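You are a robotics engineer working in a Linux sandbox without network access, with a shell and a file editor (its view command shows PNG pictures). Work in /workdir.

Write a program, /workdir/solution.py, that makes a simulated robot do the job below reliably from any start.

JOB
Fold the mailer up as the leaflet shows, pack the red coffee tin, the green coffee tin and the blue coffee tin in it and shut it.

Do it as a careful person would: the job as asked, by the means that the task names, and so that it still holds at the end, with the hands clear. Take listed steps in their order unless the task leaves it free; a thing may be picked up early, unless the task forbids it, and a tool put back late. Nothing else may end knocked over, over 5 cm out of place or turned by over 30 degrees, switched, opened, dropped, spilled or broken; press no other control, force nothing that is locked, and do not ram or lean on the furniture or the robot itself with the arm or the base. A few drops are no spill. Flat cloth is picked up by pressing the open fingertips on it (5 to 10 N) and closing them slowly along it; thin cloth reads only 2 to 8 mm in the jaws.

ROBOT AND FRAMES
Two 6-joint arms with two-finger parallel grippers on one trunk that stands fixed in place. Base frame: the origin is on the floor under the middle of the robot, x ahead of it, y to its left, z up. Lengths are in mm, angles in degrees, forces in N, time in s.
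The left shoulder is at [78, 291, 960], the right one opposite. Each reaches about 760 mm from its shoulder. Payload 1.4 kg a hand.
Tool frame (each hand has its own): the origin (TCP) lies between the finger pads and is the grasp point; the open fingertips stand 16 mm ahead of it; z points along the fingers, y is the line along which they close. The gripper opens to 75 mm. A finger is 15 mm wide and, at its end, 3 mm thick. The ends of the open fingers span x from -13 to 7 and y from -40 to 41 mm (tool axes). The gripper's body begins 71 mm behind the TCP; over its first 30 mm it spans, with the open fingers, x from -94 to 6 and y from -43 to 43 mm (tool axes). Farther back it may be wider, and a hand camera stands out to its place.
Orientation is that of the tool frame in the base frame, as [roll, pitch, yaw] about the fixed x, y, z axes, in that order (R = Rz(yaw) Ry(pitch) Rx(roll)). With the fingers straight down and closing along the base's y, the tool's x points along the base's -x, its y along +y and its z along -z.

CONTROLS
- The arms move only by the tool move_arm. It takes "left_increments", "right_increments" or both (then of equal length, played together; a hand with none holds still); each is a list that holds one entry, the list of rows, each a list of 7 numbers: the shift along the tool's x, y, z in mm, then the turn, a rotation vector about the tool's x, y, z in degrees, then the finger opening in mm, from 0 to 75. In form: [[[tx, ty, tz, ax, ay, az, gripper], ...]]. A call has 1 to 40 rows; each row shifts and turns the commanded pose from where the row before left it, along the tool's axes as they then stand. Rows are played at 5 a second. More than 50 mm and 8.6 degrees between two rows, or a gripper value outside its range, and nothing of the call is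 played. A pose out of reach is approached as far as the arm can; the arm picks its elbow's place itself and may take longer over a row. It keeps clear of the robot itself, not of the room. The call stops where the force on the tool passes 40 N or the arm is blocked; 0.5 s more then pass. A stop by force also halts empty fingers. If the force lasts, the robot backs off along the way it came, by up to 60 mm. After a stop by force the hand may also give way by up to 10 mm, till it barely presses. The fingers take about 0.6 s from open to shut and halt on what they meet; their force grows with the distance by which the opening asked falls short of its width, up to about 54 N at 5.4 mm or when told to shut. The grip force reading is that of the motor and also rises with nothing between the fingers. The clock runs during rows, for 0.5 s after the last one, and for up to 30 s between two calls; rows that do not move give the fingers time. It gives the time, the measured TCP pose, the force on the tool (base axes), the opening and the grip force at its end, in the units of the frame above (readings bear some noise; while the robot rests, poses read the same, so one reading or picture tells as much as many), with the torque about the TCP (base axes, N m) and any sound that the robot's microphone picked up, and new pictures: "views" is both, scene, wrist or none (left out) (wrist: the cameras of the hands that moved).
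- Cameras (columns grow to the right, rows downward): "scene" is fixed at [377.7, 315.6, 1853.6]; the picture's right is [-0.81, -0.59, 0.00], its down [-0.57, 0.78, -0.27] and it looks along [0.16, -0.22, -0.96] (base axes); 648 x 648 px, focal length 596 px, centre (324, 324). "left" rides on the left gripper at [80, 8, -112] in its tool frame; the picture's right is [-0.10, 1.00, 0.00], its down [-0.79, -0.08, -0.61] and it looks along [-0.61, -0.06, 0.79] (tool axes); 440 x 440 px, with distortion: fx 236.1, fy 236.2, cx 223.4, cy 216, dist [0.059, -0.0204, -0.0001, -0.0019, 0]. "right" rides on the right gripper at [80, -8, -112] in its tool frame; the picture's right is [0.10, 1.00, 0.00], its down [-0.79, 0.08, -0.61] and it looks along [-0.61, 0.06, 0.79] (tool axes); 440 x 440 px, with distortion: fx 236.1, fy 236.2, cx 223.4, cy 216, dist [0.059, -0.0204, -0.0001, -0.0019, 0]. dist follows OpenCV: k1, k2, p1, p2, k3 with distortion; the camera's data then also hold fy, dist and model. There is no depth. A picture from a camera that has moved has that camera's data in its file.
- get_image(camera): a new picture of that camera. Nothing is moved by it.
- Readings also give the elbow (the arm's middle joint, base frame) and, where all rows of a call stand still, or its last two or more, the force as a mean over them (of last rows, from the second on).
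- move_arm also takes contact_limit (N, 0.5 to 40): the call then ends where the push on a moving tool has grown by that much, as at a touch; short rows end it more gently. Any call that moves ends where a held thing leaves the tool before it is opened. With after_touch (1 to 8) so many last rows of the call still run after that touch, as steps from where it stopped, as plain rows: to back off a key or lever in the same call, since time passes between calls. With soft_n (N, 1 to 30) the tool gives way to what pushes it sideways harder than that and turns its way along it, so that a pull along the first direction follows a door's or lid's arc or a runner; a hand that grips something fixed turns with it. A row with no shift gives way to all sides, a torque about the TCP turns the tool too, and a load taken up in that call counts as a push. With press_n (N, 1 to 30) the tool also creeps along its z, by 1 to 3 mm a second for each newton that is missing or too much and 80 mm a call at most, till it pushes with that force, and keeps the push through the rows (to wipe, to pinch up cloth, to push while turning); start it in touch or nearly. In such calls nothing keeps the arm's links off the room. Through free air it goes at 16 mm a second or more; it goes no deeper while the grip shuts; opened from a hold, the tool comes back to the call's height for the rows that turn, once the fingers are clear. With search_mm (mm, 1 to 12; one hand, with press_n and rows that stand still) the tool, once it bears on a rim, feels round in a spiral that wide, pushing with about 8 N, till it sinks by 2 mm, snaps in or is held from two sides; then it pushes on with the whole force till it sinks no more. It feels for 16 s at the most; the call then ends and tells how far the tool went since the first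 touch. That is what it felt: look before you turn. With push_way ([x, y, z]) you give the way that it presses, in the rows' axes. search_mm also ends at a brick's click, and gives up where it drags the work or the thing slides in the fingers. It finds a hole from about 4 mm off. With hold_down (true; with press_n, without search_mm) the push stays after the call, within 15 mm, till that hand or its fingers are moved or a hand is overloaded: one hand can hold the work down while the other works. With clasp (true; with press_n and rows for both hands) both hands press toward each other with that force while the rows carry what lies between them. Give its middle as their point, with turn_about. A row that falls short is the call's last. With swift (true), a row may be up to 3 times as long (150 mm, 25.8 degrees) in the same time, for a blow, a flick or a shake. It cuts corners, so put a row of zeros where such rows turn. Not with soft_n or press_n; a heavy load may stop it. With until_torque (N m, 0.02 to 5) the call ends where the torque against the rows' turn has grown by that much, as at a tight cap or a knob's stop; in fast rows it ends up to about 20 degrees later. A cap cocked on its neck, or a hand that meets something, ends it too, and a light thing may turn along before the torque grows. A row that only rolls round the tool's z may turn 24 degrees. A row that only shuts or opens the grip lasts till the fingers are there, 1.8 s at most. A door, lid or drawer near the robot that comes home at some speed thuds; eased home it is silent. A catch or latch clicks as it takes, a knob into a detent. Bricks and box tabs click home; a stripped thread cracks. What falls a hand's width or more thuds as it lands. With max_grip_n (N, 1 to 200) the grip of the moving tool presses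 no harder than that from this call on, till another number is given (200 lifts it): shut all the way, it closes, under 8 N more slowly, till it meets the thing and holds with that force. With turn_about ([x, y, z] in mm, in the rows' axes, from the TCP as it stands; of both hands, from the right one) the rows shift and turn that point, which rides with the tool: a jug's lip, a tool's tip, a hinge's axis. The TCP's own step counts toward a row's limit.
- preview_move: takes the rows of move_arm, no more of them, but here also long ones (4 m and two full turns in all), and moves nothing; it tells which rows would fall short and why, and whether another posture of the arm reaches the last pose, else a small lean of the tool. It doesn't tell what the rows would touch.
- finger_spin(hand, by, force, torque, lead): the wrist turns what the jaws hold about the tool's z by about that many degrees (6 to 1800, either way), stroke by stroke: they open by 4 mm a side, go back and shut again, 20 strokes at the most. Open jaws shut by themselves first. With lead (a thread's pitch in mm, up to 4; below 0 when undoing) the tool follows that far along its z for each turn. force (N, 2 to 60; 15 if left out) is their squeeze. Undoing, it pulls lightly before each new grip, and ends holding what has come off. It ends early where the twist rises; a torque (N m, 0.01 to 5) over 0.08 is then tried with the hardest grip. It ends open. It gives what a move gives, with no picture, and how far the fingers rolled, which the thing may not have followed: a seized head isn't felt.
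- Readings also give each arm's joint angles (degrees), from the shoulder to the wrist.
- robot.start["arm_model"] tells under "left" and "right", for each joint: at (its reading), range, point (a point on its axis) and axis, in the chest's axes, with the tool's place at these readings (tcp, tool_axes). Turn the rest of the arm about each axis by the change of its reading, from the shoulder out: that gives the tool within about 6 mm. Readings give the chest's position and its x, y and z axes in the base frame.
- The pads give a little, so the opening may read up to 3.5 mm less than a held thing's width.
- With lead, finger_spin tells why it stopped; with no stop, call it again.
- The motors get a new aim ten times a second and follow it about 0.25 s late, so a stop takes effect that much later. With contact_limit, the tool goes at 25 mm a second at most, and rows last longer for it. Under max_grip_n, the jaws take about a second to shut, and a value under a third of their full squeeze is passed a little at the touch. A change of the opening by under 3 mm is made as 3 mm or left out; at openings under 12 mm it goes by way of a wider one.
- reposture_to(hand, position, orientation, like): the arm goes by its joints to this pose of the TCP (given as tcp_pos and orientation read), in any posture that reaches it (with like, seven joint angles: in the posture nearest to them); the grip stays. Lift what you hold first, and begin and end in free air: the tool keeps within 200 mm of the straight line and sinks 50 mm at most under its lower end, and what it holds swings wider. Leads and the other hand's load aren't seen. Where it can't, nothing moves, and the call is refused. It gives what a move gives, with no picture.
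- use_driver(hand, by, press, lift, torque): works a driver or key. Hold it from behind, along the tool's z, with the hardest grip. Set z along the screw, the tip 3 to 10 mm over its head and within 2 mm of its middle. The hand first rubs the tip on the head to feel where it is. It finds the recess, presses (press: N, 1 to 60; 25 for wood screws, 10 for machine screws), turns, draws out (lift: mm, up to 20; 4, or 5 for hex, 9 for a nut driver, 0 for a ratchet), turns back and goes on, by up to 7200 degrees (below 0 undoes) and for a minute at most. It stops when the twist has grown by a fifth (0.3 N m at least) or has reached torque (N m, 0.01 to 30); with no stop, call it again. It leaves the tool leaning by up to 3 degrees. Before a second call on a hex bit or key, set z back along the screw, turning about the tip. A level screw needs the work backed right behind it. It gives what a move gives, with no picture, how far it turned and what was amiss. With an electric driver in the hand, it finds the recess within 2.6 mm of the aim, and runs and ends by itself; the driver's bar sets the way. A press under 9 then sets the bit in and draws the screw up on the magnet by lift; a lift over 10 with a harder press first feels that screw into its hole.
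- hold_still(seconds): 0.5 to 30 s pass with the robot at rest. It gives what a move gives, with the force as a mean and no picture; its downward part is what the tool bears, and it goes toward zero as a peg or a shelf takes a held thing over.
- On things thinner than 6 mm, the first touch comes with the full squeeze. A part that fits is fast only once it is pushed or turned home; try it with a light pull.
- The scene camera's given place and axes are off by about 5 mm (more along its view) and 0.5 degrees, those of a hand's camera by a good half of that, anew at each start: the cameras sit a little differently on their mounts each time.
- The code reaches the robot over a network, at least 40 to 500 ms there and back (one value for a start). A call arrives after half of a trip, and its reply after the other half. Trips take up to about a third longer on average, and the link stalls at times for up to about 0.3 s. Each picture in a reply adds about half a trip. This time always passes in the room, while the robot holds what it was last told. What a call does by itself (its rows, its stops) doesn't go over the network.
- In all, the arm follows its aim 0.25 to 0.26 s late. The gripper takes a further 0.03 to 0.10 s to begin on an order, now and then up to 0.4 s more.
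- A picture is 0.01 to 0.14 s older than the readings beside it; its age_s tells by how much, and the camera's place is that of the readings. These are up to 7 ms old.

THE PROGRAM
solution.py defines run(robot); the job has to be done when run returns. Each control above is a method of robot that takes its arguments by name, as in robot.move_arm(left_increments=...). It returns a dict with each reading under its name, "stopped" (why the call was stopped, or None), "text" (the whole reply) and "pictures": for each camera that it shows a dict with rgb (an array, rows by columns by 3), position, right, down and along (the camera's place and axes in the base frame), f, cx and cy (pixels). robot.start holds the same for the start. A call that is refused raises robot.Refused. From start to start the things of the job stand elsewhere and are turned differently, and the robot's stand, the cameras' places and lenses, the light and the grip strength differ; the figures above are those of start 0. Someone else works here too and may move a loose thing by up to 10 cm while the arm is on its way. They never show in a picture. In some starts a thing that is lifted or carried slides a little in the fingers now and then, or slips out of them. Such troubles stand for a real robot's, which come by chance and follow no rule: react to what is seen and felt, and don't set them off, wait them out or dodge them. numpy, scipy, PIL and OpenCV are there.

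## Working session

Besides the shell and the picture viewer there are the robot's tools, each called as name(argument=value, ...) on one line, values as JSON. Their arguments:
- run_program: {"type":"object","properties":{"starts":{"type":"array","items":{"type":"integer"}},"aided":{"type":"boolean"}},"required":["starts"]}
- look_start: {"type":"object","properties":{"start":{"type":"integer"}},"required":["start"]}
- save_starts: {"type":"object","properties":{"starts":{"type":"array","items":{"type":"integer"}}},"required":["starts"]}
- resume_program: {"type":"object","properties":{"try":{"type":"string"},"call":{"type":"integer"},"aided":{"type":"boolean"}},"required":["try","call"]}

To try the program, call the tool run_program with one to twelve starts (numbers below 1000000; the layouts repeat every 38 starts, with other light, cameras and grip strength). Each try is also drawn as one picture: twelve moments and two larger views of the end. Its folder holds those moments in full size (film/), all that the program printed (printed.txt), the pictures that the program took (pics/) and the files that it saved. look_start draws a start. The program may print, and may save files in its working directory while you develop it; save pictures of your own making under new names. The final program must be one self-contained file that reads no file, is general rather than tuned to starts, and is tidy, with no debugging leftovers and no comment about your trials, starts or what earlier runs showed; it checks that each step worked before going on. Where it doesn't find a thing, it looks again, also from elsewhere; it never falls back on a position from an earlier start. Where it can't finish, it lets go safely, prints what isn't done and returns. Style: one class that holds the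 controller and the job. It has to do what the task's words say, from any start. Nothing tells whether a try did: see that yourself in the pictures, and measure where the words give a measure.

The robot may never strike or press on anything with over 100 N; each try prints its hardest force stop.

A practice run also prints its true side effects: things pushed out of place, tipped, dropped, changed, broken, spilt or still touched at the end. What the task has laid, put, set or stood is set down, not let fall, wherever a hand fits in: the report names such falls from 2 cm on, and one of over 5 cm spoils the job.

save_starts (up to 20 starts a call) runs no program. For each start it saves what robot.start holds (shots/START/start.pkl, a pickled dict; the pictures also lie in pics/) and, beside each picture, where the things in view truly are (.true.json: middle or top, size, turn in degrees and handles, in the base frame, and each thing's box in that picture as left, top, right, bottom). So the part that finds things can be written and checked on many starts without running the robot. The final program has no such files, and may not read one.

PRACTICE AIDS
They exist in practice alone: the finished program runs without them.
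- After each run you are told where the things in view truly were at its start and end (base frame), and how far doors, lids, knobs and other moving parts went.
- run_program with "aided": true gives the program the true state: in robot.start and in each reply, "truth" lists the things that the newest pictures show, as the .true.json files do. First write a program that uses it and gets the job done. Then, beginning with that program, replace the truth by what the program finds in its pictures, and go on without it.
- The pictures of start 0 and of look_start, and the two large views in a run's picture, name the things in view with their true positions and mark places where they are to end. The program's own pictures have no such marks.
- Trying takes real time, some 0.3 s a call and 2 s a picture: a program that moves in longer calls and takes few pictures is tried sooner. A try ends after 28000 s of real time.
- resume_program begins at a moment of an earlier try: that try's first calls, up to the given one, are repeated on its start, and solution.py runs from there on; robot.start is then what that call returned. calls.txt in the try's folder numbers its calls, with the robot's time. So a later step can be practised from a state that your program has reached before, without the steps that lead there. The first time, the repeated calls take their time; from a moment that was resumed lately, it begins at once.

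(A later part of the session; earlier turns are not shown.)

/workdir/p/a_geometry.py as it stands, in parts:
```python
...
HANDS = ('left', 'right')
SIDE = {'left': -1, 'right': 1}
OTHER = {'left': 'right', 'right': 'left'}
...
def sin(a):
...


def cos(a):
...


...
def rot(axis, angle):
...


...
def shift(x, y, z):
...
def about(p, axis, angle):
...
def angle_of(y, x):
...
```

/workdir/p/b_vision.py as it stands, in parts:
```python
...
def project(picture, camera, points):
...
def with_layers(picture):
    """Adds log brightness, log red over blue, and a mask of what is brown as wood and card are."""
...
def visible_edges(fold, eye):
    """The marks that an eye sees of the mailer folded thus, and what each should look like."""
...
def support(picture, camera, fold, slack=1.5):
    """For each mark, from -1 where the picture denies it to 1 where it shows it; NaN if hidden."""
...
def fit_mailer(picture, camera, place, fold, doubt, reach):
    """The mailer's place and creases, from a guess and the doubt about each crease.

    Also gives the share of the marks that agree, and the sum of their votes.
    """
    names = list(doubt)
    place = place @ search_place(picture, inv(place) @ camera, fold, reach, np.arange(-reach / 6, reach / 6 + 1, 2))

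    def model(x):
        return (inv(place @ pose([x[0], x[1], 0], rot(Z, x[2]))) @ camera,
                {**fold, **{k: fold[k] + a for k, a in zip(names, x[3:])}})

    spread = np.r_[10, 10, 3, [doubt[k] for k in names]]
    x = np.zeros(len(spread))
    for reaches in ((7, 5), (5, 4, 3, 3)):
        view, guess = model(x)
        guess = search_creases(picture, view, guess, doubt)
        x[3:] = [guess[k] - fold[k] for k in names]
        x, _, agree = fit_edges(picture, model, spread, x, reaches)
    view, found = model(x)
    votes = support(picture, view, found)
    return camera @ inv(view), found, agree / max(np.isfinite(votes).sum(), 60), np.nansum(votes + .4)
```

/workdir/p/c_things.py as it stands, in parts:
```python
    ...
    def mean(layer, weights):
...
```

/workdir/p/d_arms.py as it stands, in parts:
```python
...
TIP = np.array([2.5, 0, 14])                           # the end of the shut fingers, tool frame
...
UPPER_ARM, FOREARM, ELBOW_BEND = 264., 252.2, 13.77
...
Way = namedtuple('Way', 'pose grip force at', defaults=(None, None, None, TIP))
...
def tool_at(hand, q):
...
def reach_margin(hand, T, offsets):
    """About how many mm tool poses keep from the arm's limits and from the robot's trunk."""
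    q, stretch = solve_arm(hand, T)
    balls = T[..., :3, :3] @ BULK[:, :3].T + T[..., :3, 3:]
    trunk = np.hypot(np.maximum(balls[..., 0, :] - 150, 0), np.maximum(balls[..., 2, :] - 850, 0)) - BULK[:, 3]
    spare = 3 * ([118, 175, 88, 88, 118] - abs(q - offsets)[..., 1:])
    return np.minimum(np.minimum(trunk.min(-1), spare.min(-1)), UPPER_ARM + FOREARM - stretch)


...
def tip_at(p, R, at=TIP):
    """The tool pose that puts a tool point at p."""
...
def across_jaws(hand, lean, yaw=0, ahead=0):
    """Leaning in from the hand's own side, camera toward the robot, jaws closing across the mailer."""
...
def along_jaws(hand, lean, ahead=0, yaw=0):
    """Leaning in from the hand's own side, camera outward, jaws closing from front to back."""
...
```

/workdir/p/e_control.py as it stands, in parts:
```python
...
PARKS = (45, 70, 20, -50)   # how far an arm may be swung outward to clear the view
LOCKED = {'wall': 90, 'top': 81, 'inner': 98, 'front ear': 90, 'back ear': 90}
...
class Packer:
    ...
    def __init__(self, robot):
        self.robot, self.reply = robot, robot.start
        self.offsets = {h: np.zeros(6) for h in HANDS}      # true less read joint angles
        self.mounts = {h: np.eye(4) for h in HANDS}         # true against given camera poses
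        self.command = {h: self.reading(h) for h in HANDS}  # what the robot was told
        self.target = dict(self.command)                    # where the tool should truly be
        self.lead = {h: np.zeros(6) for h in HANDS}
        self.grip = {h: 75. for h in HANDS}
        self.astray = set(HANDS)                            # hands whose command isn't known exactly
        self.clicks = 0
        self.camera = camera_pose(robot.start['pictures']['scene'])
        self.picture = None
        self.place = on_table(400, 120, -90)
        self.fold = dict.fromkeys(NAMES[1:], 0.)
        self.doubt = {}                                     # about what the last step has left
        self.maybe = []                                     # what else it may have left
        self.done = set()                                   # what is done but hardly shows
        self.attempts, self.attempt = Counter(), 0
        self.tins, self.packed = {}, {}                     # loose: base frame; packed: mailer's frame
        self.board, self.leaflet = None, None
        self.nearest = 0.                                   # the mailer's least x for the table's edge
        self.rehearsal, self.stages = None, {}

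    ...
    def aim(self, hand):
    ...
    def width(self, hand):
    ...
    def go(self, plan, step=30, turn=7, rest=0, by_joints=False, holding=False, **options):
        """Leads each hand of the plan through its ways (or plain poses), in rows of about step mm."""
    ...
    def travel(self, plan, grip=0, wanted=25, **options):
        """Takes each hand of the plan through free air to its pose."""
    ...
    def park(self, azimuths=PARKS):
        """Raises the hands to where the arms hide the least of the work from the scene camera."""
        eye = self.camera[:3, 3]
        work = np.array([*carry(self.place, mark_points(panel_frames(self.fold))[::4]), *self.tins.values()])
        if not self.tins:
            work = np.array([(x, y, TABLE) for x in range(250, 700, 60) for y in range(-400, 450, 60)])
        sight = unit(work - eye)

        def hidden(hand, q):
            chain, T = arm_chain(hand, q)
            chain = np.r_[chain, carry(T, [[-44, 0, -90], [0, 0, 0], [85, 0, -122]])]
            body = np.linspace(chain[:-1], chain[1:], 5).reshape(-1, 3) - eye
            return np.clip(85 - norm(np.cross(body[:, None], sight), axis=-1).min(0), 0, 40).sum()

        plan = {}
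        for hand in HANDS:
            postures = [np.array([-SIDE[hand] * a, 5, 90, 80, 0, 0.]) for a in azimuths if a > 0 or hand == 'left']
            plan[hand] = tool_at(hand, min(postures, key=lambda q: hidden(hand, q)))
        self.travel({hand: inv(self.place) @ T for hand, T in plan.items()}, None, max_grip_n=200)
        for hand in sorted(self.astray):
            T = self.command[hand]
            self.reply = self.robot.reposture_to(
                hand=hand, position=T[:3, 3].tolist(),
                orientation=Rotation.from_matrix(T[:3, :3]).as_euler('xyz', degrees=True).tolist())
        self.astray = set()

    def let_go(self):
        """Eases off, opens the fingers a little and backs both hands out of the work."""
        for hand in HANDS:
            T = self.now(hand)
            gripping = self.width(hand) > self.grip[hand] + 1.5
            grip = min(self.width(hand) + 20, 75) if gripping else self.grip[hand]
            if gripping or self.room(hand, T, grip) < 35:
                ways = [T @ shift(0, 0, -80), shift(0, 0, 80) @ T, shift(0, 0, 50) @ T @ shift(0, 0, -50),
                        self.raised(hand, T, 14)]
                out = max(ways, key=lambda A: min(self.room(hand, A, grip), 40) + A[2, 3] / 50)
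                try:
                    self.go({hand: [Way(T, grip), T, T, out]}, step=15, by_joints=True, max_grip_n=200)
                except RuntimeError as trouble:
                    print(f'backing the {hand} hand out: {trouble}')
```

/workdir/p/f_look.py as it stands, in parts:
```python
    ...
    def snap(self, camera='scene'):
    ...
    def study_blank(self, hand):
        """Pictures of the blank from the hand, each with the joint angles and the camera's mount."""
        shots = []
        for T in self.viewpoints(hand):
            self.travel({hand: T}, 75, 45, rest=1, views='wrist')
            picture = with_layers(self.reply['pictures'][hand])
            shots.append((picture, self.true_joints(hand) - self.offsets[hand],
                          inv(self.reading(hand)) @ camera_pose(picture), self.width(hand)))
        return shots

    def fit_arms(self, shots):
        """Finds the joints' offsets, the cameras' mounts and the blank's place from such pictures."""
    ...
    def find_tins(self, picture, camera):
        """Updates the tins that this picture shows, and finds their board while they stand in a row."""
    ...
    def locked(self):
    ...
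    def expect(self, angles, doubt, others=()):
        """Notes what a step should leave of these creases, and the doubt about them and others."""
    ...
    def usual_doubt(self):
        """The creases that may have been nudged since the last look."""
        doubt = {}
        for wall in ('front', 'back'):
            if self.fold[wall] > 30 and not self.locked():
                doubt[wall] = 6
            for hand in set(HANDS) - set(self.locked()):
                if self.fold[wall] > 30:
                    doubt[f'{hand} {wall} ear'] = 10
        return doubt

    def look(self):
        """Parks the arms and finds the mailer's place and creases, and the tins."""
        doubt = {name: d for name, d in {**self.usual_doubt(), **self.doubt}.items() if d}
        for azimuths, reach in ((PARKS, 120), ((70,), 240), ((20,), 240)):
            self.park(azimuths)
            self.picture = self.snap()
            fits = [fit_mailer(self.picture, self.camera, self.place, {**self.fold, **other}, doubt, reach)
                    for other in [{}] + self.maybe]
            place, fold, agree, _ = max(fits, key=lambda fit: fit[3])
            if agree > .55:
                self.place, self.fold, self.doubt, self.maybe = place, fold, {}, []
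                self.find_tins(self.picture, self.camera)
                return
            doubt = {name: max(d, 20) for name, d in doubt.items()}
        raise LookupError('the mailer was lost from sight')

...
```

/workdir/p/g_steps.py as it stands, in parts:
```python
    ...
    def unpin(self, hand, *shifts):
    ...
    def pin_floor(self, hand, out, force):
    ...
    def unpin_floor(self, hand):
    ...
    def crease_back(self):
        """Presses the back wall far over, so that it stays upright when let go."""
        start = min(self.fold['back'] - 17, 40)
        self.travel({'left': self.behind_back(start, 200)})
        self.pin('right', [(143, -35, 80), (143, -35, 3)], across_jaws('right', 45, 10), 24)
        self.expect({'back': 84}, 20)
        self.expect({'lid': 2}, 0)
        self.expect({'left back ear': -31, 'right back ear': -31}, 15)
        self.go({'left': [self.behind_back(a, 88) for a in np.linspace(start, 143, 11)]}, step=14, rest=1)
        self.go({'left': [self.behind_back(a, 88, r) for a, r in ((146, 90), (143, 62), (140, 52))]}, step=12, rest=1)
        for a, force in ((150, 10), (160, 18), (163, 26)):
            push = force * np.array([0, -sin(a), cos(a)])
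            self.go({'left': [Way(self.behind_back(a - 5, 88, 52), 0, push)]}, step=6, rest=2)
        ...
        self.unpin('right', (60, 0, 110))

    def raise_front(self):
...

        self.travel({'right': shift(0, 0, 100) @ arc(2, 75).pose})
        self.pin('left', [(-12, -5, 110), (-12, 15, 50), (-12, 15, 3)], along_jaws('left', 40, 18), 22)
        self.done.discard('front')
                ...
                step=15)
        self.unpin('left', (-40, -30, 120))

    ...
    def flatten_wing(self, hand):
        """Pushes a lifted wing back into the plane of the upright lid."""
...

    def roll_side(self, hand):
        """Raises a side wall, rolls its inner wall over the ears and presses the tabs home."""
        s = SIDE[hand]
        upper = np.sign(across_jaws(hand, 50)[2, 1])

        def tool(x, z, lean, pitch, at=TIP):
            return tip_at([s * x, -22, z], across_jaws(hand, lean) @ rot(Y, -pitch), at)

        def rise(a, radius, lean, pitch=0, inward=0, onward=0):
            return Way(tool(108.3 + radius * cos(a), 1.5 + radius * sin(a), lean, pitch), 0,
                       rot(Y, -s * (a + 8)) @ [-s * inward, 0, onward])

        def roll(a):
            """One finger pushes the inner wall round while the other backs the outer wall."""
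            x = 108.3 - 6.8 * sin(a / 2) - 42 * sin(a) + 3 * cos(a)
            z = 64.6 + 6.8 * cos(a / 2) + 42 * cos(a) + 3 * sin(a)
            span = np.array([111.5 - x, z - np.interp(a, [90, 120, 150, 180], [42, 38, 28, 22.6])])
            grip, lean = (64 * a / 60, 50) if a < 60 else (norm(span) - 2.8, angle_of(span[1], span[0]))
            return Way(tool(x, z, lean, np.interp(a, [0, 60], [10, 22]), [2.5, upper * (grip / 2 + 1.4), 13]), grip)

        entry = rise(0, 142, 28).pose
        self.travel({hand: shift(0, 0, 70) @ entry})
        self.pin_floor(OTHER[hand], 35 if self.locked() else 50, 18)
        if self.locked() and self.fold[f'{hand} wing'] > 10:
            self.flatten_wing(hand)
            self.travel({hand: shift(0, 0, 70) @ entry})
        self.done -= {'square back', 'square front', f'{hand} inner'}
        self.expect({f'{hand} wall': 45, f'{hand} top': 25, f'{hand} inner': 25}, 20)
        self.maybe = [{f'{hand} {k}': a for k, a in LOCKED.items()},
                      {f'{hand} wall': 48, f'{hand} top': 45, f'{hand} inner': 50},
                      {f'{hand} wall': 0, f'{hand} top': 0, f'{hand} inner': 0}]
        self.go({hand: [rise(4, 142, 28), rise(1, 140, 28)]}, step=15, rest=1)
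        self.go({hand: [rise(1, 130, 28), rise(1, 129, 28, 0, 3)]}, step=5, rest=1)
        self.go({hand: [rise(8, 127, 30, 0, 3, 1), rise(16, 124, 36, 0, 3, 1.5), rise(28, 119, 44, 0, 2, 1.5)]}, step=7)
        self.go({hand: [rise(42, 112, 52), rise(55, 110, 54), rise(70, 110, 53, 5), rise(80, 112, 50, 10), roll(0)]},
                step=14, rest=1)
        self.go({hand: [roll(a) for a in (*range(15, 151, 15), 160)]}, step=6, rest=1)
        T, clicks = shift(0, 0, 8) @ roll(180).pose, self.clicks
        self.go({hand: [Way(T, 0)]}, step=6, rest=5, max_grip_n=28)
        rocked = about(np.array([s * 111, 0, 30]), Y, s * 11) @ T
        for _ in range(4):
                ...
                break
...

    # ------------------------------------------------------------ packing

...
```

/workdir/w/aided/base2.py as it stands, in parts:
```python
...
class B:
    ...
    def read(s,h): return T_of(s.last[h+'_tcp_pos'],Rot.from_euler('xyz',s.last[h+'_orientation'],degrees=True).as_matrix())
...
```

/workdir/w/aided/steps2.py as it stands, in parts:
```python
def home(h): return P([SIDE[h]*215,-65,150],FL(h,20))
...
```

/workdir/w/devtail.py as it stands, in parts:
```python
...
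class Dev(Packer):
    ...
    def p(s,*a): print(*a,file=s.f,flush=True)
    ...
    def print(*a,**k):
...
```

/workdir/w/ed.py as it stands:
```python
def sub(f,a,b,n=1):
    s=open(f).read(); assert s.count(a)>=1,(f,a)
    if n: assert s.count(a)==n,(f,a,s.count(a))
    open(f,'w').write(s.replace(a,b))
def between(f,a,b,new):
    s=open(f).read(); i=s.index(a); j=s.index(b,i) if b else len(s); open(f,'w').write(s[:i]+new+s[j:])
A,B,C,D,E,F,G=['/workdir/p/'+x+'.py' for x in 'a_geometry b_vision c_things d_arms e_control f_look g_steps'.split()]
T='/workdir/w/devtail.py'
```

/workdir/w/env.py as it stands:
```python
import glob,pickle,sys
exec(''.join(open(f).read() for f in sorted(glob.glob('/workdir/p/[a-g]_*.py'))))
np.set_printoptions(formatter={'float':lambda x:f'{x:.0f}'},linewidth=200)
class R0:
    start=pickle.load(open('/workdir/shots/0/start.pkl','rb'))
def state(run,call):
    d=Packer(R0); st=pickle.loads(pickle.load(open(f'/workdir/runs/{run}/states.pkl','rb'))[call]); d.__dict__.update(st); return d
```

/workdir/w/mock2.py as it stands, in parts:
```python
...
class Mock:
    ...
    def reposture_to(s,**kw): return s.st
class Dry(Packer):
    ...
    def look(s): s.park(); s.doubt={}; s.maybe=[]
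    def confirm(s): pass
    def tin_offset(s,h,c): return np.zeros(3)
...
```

```bash
cd /workdir; python3 - <<'E'
exec(open('/workdir/w/ed.py').read())
sub(D,"""    spare = 3 * ([118, 175, 88, 88, 118] - abs(q - offsets)[..., 1:])
    return np.minimum(np.minimum(trunk.min(-1), spare.min(-1)), UPPER_ARM + FOREARM - stretch)
""","""    wrist = T[..., :3, 3] - 166.5 * T[..., :3, 2] - 44 * T[..., :3, 0]
    chest = np.hypot(np.maximum(wrist[..., 0] - 60, 0), np.maximum(abs(wrist[..., 1]) - 200, 0)) - 115
    spare = 3 * ([118, 175, 88, 88, 118] - abs(q - offsets)[..., 1:])
    return np.min([trunk.min(-1), chest, spare.min(-1), UPPER_ARM + FOREARM - stretch], 0)
""")
between(E,"        plan = {}\n        for hand in HANDS:\n            postures","    def let_go(",'''        postures = {hand: min((np.array([-SIDE[hand] * a, 5, 90, 80, 0, 0.]) for a in azimuths if a > 0 or hand == 'left'),
                              key=partial(hidden, hand)) for hand in HANDS}
        try:
            self.travel({hand: inv(self.place) @ tool_at(hand, q) for hand, q in postures.items()}, None, max_grip_n=200)
        except RuntimeError as trouble:
            print(f'parking: {trouble}')
            self.let_go()
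        if self.astray:
            for hand, q in postures.items():
                self.reposture(hand, q)
            self.astray = False

    def reposture(self, hand, true):
        """Goes to these true joint angles by an absolute command, which ends any doubt about it."""
        q, s = true - self.offsets[hand], SIDE[hand]
        self.command[hand], self.target[hand], self.lead[hand] = tool_at(hand, q), tool_at(hand, true), np.zeros(6)
        self.reply = self.robot.reposture_to(
            hand=hand, position=self.command[hand][:3, 3].tolist(),
            orientation=Rotation.from_matrix(self.command[hand][:3, :3]).as_euler('xyz', degrees=True).tolist(),
            like=np.array([s * q[0], q[1], 0, q[2], q[3], 90 - s * q[4], s * q[5]]).tolist())

''')
sub(E,"self.astray = set(HANDS)                            # hands whose command isn't known exactly","self.astray = True                                  # the commands aren't known exactly")
sub(E,"self.astray = set(HANDS)\n","self.astray = True\n")
sub(F,"""            self.travel({hand: T}, 75, 45, rest=1, views='wrist')
            picture = with""","""            try:
                self.travel({hand: T}, 75, 45, rest=1, views='wrist')
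            except RuntimeError as trouble:
                print(f'looking at the blank: {trouble}')
                self.park()
                continue
            picture = with""")
sub(B,"""    return camera @ inv(view), found, agree / max(np.isfinite(votes).sum(), 60), np.nansum(votes + .4)
""","""    shown = max(np.isfinite(votes).sum(), .7 * len(visible_edges(found, view[:3, 3]).index))
    return camera @ inv(view), found, agree / shown, np.nansum(votes + .4)
""")
between(F,"        for azimuths, reach in ((PARKS, 120)","    def confirm(",'''        fits = []
        for azimuths, reach in ((PARKS, 120), ((70,), 240), ((20,), 240)):
            self.park(azimuths)
            self.picture = self.snap()
            fits += [fit_mailer(self.picture, self.camera, self.place, {**self.fold, **other}, doubt, reach)
                     for other in [{}] + self.maybe]
            place, fold, agree, _ = max(fits, key=lambda fit: fit[3])
            if agree > .5:
                break
            doubt = {name: max(d, 20) for name, d in doubt.items()}
        if agree < .4:
            raise LookupError('the mailer was lost from sight')
        self.place, self.fold, self.doubt, self.maybe = place, fold, {}, []
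        self.find_tins(self.picture, self.camera)

''')
sub(G,"[(-12, -5, 110), (-12, 15, 50), (-12, 15, 3)], along_jaws('left', 40, 18), 22)","[(-55, -5, 110), (-55, 20, 40), (-55, 22, 3)], along_jaws('left', 27, 16), 25)")
sub(G,"self.unpin('left', (-40, -30, 120))","self.unpin('left', (0, -15, 70), (-30, -40, 130))")
between(G,"    def roll_side(","    # ------------------------------------------------------------ packing",'''    def roll_side(self, hand):
        """Raises a side wall, rolls its inner wall over the ears and presses the tabs home."""
        s = SIDE[hand]
        upper = np.sign(across_jaws(hand, 50)[2, 1])

        def tool(x, z, lean, pitch, at=TIP):
            return tip_at([s * x, -22, z], across_jaws(hand, lean) @ rot(Y, -pitch), at)

        def rise(a, radius, lean, pitch=0, inward=0, onward=0):
            return Way(tool(108.3 + radius * cos(a), 1.5 + radius * sin(a), lean, pitch), 0,
                       rot(Y, -s * (a + 8)) @ [-s * inward, 0, onward])

        def scoop(a):
            """The open jaws, with the lower finger under the outer wall."""
            return Way(tool(108.3 + 42 * cos(a) + 3 * sin(a), 1.5 + 42 * sin(a) - 3 * cos(a), 57, 15,
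                            [2.5, -upper * 39, 13]), 75)

        def roll(a, radius=42, force=0):
            """One finger pushes the inner wall round while the other backs the outer wall."""
            x = 108.3 - 6.8 * sin(a / 2) - radius * sin(a) + 3 * cos(a)
            z = 64.6 + 6.8 * cos(a / 2) + radius * cos(a) + 3 * sin(a)
            low = np.interp(a, [90, 120, 150, 180], [42, 38, 28, 22.6])
            lean = min(angle_of(z - low, 111.5 - x), 55)
            grip = min(max((111.5 - x) / cos(lean), (z - 56) / sin(max(lean, 1))) - 2.8, 75)
            at = np.array([2.5, upper * (grip / 2 + 1.4), 13])
            return Way(tool(x, z, lean, 22, at), grip, force * np.array([-s * max(cos(a), 0), 0, -sin(a)]), at)

        wall = self.fold[f'{hand} wall']
        entry = scoop(min(wall, 50) - 8).pose @ shift(0, 0, -75) if wall > 25 else rise(0, 142, 28).pose
        self.travel({hand: shift(0, 0, 70) @ entry})
        self.pin_floor(OTHER[hand], 35 if self.locked() else 50, 22)
        if self.locked() and self.fold[f'{hand} wing'] > 10:
            self.flatten_wing(hand)
            self.travel({hand: shift(0, 0, 70) @ entry})
        self.done -= {'square back', 'square front', f'{hand} inner'}
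        self.expect({f'{hand} wall': 50, f'{hand} top': 20, f'{hand} inner': 20}, 20)
        self.maybe = [{f'{hand} {k}': a for k, a in state.items()} for state in
                      (LOCKED, {'wall': 50, 'top': 50, 'inner': 55}, {'wall': 0, 'top': 0, 'inner': 0})]
        if wall > 25:
            self.go({hand: [Way(entry, 75)] + [scoop(a) for a in np.linspace(min(wall, 50) - 8, 88, 4)]}, step=12)
        else:
            self.go({hand: [rise(4, 142, 28), rise(1, 140, 28)]}, step=15, rest=1)
            self.go({hand: [rise(1, 130, 28), rise(1, 129, 28, 0, 3)]}, step=5, rest=1)
            self.go({hand: [rise(8, 127, 30, 0, 3, 1), rise(16, 124, 36, 0, 3, 1.5), rise(28, 119, 44, 0, 2, 1.5)]},
                    step=7)
            self.go({hand: [rise(42, 112, 52), rise(55, 110, 54), rise(70, 108, 54, 8), rise(80, 102, 55, 16),
                            rise(88, 94, 55, 22, 0, 2)]}, step=14, rest=1)
        clicks, T = self.clicks, shift(0, 0, 8) @ roll(180).pose
        rocked = about(np.array([s * 111, 0, 30]), Y, s * 11) @ T
        for first in (45, 90, 90):
            self.go({hand: [roll(first, 20, 3)] + [roll(a, 14, 5) for a in range(first + 15, 91, 15)]}, step=5, rest=1)
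            self.go({hand: [roll(a, 14, 5) for a in (105, 120, 130)]}, step=4, rest=1)
            self.go({hand: [roll(140, 24, 2), roll(150, 36), roll(160)]}, step=5, rest=1)
            self.go({hand: [Way(T, 0)]}, step=6, rest=5, max_grip_n=28)
            for _ in range(4):
                if self.width(hand) > 10.5:
                    self.go({hand: [rocked, rocked, rocked, T]}, turn=2.5, rest=2, max_grip_n=28)
            self.go({hand: [T]}, rest=2, max_grip_n=14)
            for force in (20, 26):
                if self.clicks == clicks:
                    self.go({hand: [Way(T, 0, -force * Z)]}, step=4, rest=3)
            self.go({hand: [shift(0, 0, -4) @ T]}, step=4)
            if self.clicks > clicks or self.rehearsal is not None:
                self.expect({'front': 90, 'back': 90, **{f'{hand} {k}': a for k, a in LOCKED.items()}}, 0)
                self.maybe = []
                break
            self.go({hand: [roll(a) for a in (160, 140, 120, 100)]}, step=8, max_grip_n=200)
        self.go({hand: [Way(shift(0, 0, -4) @ T, 34)] * 2 if self.locked() and not self.maybe else [Way(grip=75)]},
                max_grip_n=200)
        T = self.aim(hand)
        self.go({hand: [T @ shift(0, 0, -55), shift(s * 30, -25, 45) @ T @ shift(0, 0, -55)]}, step=20)
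        self.unpin_floor(OTHER[hand])

''')
sub(G,"""[Way(shift(0, 0, -4) @ T, 34)] * 2 if self.locked() and not self.maybe else [Way(grip=75)]},
                max_grip_n=200)""","""[Way(grip=75 if self.maybe else 34)]}, rest=1, max_grip_n=200)""")
E
python3 w/mock2.py 13 5 | cut -c1-250; python3 w/build.py resume=051_start13@247 watch=roll_side until=pack shots=0
```

```text
  tins 2 3
The mailer is folded, packed and shut.
13 calls 287 t 894 cpu 16 [raise the front wall: [420 130 -90]] [pack the red tin: [410 20 -85]] red:r30 green:r5 blue:r0
      lift the right inner edge/r/off:0; crease the back wall/r/off:2;
The mailer is folded, packed and shut.
5 calls 296 t 920 cpu 16 [lift the right inner e: [400 170 -75]] [square the back wall: [380 50 -95]] red:r35 green:r25 blue:r35 [fold the tuck flap: [390 40 -80]]
```

resume_program(try="051_start13", call=247, aided=true)

```text
start 13: the program ran to its end; ended at 916 s after 65 calls; force stops 0; side effects: none; picture: runs/052_start13/film.png
truly, at the start (base frame, mm): mailer middle [360.0, 104.0, 741.0], turned -84.0 degrees; coffee tin middle [503.0, -294.0, 768.0], turned -121.0 degrees; mailer inside top [364.0, 105.0, 743.0], turned -84.0 degrees; coffee tin middle [416.0, -258.0, 768.0], turned -112.0 degrees; coffee tin middle [328.0, -222.0, 768.0], turned -103.0 degrees; mailer front wall middle [263.0, 95.0, 741.0], turned to 0.0 degrees (shut 90.0, open 0.0); sample board middle [416.0, -258.0, 745.0], turned -112.0 degrees; mailer right front ear middle [278.0, -39.0, 741.0], turned to -0.0 degrees (shut 90.0, open 0.0); mailer right inner wall middle [381.0, -104.0, 741.0], turned to 0.0 degrees (shut 90.0, open 0.0); mailer right outer wall middle [374.0, -35.0, 741.0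], turned to 0.0 degrees (shut 90.0, open 0.0); mailer right wall top middle [378.0, -70.0, 741.0], turned to 0.0 degrees (shut 90.0, open 0.0); mailer left front ear middle [251.0, 229.0, 741.0], turned to -0.0 degrees (shut 90.0, open 0.0); mailer back wall middle [458.0, 114.0, 741.0], turned to -0.0 degrees (shut 90.0, open 0.0); mailer left outer wall middle [346.0, 244.0, 741.0], turned to 0.0 degrees (shut 90.0, open 0.0); mailer right back ear middle [470.0, -20.0, 741.0], turned to 0.0 degrees (shut 90.0, open 0.0); mailer left wall top middle [343.0, 278.0, 741.0], turned to 0.0 degrees (shut 90.0, open 0.0)
truly, at the end (base frame, mm): mailer middle [368.0, 121.0, 741.0], turned -84.0 degrees; coffee tin middle [503.0, -294.0, 768.0], turned -121.0 degrees; mailer inside top [372.0, 121.0, 743.0], turned -84.0 degrees; coffee tin middle [416.0, -258.0, 768.0], turned -112.0 degrees; coffee tin middle [328.0, -222.0, 768.0], turned -103.0 degrees; mailer left lid wing middle [424.0, 248.0, 871.0], turned to 1.9 degrees (shut 90.0, open 0.0); mailer left wall top middle [357.0, 226.0, 805.0], turned to 80.0 degrees (shut 90.0, open 0.0); mailer left outer wall middle [357.0, 229.0, 773.0], turned to 89.6 degrees (shut 90.0, open 0.0); mailer left front ear middle [321.0, 222.0, 772.0], turned to 89.6 degrees (shut 90.0, open 0.0); mailer tuck flap middle [441.0, 129.0, 962.0], turned to 0.1 degrees (shut 90.0, open 0.0); mailer left inner wall middle [358.0, 222.0, 775.0], turned to 99.2 degrees (shut 90.0, open 0.0); mailer left back ear middle [394.0, 229.0, 772.0], turned to 89.6 degrees (shut 90.0, open 0.0); sample board middle [416.0, -258.0, 745.0], turned -112.0 degrees; mailer lid middle [438.0, 128.0, 869.0], turned to -1.0 degrees (shut 90.0, open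 0.0); mailer front wall middle [302.0, 114.0, 773.0], turned to 89.1 degrees (shut 90.0, open 0.0); mailer back wall middle [435.0, 128.0, 773.0], turned to 89.1 degrees (shut 90.0, open 0.0)
truly, parts that move: mailer front wall turns from 90 (shut) to 0 (open) degrees: 0 at the start, 0 to 161.5 on the way, 89.1 at the end; mailer right front ear turns from 90 (shut) to 0 (open) degrees: -0 at the start, -78.7 to 166.3 on the way, 89.6 at the end; mailer right inner wall turns from 90 (shut) to 0 (open) degrees: 0 at the start, 0 to 110 on the way, 98.9 at the end; mailer right outer wall turns from 90 (shut) to 0 (open) degrees: 0 at the start, 0 to 90.4 on the way, 89.6 at the end; mailer right wall top turns from 90 (shut) to 0 (open) degrees: 0 at the start, -0.9 to 99.2 on the way, 80.4 at the end; mailer left front ear turns from 90 (shut) to 0 (open) degrees: -0 at the start, -78.7 to 166.7 on the way, 89.6 at the end; mailer back wall turns from 90 (shut) to 0 (open) degrees: -0 at the start, -0.3 to 161.3 on the way, 89.1 at the end; mailer left outer wall turns from 90 (shut) to 0 (open) degrees: 0 at the start, -0.1 to 90.4 on the way, 89.6 at the end
```

```bash
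cd /workdir; python3 w/lg.py 052 13 0 400 170
```

```text
== lock the right side
 251 pin:5 l [-48 4 14] e [2 -1 0] F [0 0 1] w0 | @0,1,0
 252 pin:6 l [-47 0 1] e [3 -5 -2] F [0 -1 27] w0 | @0,2,0
 253 roll_side:41 r [249 -22 1] e [1 0 -3] F [-1 1 2] w0 | @0,2,0
 254 roll_side:42 r [240 -23 1] e [3 -1 -3] F [5 3 0] w0 | @0,2,0 RIW=13
 255 roll_side:43 r [213 -22 56] e [-1 0 -2] F [2 3 -1] w0 | @0,2,0 RIW=33 ROW=12 RWT=9
 256 roll_side:45 r [111 -22 95] e [-1 0 0] F [0 3 -1] w0 | @0,2,0 BW=90 RBE=89 RFE=89 RIW=26 ROW=82 RWT=6
 257 roll_side:50 r [91 -22 73] e [1 0 0] F [4 -1 9] w33 | @0,2,0 RIW=42 ROW=90 RWT=44
 258 roll_side:51 r [90 -22 60] e [1 0 0] F [1 0 6] w31 | @0,2,0 RIW=36 RWT=87
 260 go:35 r [84 -19 29] e [-1 3 2] F [2 -2 3] w23 | @1,2,0 RIW=60 RWT=99
 260 roll_side:52 r [84 -19 29] e [-1 3 2] F [2 -2 3] w23 | @1,2,0
 261 roll_side:53 r [98 -19 28] e [-7 3 -1] F [0 1 -2] w21 | @1,2,0 RIW=65 RWT=97
 262 roll_side:56 r [106 -23 31] e [1 -1 1] F [4 -2 4] w9 | @2,1,0 RIW=110 RWT=70
 263 roll_side:57 r [106 -22 30] e [1 -1 1] F [2 -2 3] w9 | @2,1,0
 264 roll_side:60 r [106 -22 25] e [1 -1 -5] F [0 1 16] w9 click, click | @2,1,0 RIW=100 RWT=80
 265 roll_side:61 r [106 -22 26] e [1 -1 0] F [1 0 2] w9 | @2,1,0
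 266 roll_side:67 r [105 -22 25] e [0 0 0] F [2 -2 1] w34 | @2,1,0
 267 roll_side:69 r [132 -67 121] e [-3 0 0] F [-3 1 0] w34 | @2,1,0
# 277 look t=836 [362 107 -86] moved [2.7 -2.0 -1.2] agree 0.48/128 0.46/149 0.48/127 | @-1,3,1 cpu 4
== lock the left side
 281 pin:5 r [36 6 15] e [1 1 1] F [2 -1 1] w0 | @-1,3,1
 282 pin:6 r [34 4 2] e [-1 -1 -2] F [-1 1 24] w0 | @-1,4,1
 284 flatten_wing:7 l [-143 85 132] e [-5 0 -3] F [-2 -3 0] w0 | @0,5,-1 BW=85 L=-6 LWG=-8
 285 flatten_wing:8 l [-161 4 134] e [-1 0 -1] F [-1 2 -1] w0 | @0,5,-1 BW=88 L=-2 LWG=2
 287 roll_side:41 l [-249 -22 5] e [0 0 1] F [0 -1 0] w0 | @0,5,-1
 288 roll_side:42 l [-238 -23 4] e [0 0 1] F [-6 1 0] w0 | @0,5,-1
 289 roll_side:43 l [-210 -22 58] e [4 0 1] F [-1 -1 -1] w0 | @0,5,-1 LIW=32 LOW=14 LWT=8
 290 roll_side:45 l [-110 -22 97] e [2 0 2] F [-3 1 0] w0 | @0,5,-1 LFE=89 LIW=29 LOW=80
 291 roll_side:50 l [-91 -20 74] e [-1 2 2] F [-3 -2 9] w33 | @0,5,-1 LBE=90 LIW=50 LOW=90 LWT=36
 292 roll_side:51 l [-90 -20 61] e [-1 2 0] F [-2 1 7] w31 | @0,5,-1 LIW=45 LWT=80
 294 go:35 l [-84 -17 30] e [0 5 3] F [0 -2 5] w23 | @0,5,-1 LIW=60 LWT=99
 294 roll_side:52 l [-84 -17 30] e [0 5 3] F [0 -2 5] w23 | @0,5,-1
 295 roll_side:53 l [-98 -17 31] e [7 5 1] F [-1 2 -2] w21 | @0,5,-1 LIW=63
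 296 roll_side:56 l [-105 -24 31] e [0 -2 1] F [-3 -2 5] w14 | @-3,1,0 LIW=99 LWT=73
 297 roll_side:56 l [-108 -22 30] e [-3 -1 0] F [-3 -2 1] w9 | @-5,2,1 LIW=108
 298 roll_side:57 l [-109 -22 30] e [-4 -1 0] F [-2 -3 4] w9 | @-5,2,1
 299 roll_side:60 l [-108 -23 28] e [-3 -1 -2] F [-1 3 15] w9 click, click | @-5,2,1 LIW=100 LWT=80
 300 roll_side:61 l [-109 -22 27] e [-4 -1 2] F [-1 -2 9] w9 | @-5,2,1
 301 roll_side:67 l [-107 -21 26] e [-2 1 0] F [0 0 3] w34 | @-5,2,1
 302 roll_side:69 l [-137 -66 122] e [-2 1 0] F [1 2 -2] w34 | @-5,2,1
# 312 look t=916 [364 113 -84] moved [-5.6 2.7 1.8] agree 0.49/142 0.49/139 0.49/143 | @1,0,-1 WRONG LWG:-11/2 cpu 3
# end 312 lock the left side
```

```bash
cd /workdir; ls runs/052_start13/pics | tail -4; cat > w/ov.py <<'E'
"""ov.py run call [key=angle..] : overlay of the state at a look on its picture"""
exec(open('/workdir/w/env.py').read())
import json,os
from PIL import Image
def load(run,call):
    fs=sorted(glob.glob(f'/workdir/runs/{run}/pics/*_scene.png')); 
    return fs
def pic(f):
    j=json.load(open(f[:-4]+'.json')); p=dict(rgb=np.array(Image.open(f).convert('RGB')),f=j.get('f') or j['focal_px'],cx=j.get('cx',324),cy=j.get('cy',324)); return with_layers(p)
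def overlay(p,d,k=3):
    view=inv(d.place)@d.camera; v=support(p,view,d.fold); e=visible_edges(d.fold,view[:3,3]); px=project(p,view,e.at+e.lift)
    c=px.mean(0).astype(int); x0,y0=np.clip(c-115,0,648-230); im=cv2.resize(p['rgb'][y0:y0+230,x0:x0+230],None,fx=k,fy=k,interpolation=cv2.INTER_CUBIC); im=np.clip((im.astype(float)-20)*1.7,0,255).astype(np.uint8); raw=im.copy()
    for q,i in zip(px,e.index): cv2.circle(im,tuple(((q-[x0,y0]+.5)*k).astype(int).tolist()),1,(0,0,255) if np.isnan(v[i]) else (0,255,0) if v[i]>0 else (255,0,0),-1)
    return np.hstack([raw,im])
if __name__=='__main__':
    run,call=sys.argv[1],int(sys.argv[2]); d=state(run,call); f=sys.argv[3] if len(sys.argv)>3 else None
    f=f'/workdir/runs/{run}/pics/{f}_scene.png' if f else load(run,call)[-1]
    Image.fromarray(overlay(pic(f),d)).save('/workdir/w/m.png')
E
cat $(ls runs/052_start13/pics/*_scene.json | tail -1) | head -c 500; python3 w/ov.py 052_start13 312
```

```text
359_scene.json
359_scene.png
361_scene.json
361_scene.png
{"position": [294.2, 174.1, 1748.7], "right": [-0.8862, -0.4633, 0.0], "down": [-0.4494, 0.8595, -0.2435], "along": [0.1128, -0.2158, -0.9699], "f": 528.4, "cx": 324.0, "cy": 324.0, "age_s": 0.075}
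```

View /workdir/w/m.png

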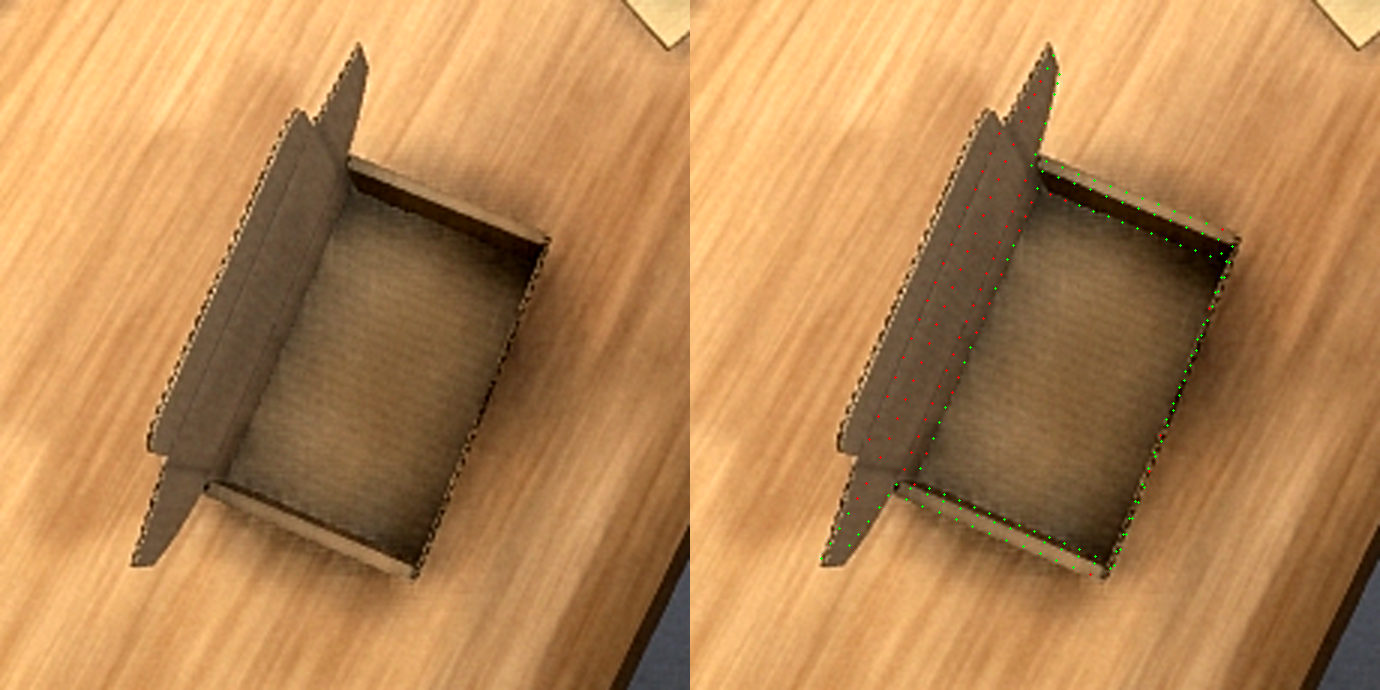

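```bash
cd /workdir; df -h . | tail -1; du -sh runs; python3 - <<'E'
exec(open('/workdir/w/ed.py').read())
sub(F,"""        doubt = {}
        for wall""","""        doubt = {'lid': 4} if self.locked() else {}
        for wall""")
sub(G,"self.expect({'front': 90, 'back': 90, **","self.expect({'front': 89.3, 'back': 89.3, **")
sub(G,"self.expect({'lid': 2}, 0)","self.expect({'lid': 1}, 0)")
E
python3 w/build.py
```

```text
/dev/vda        252G  3.4G   78G   5% /
1.8G	runs
```

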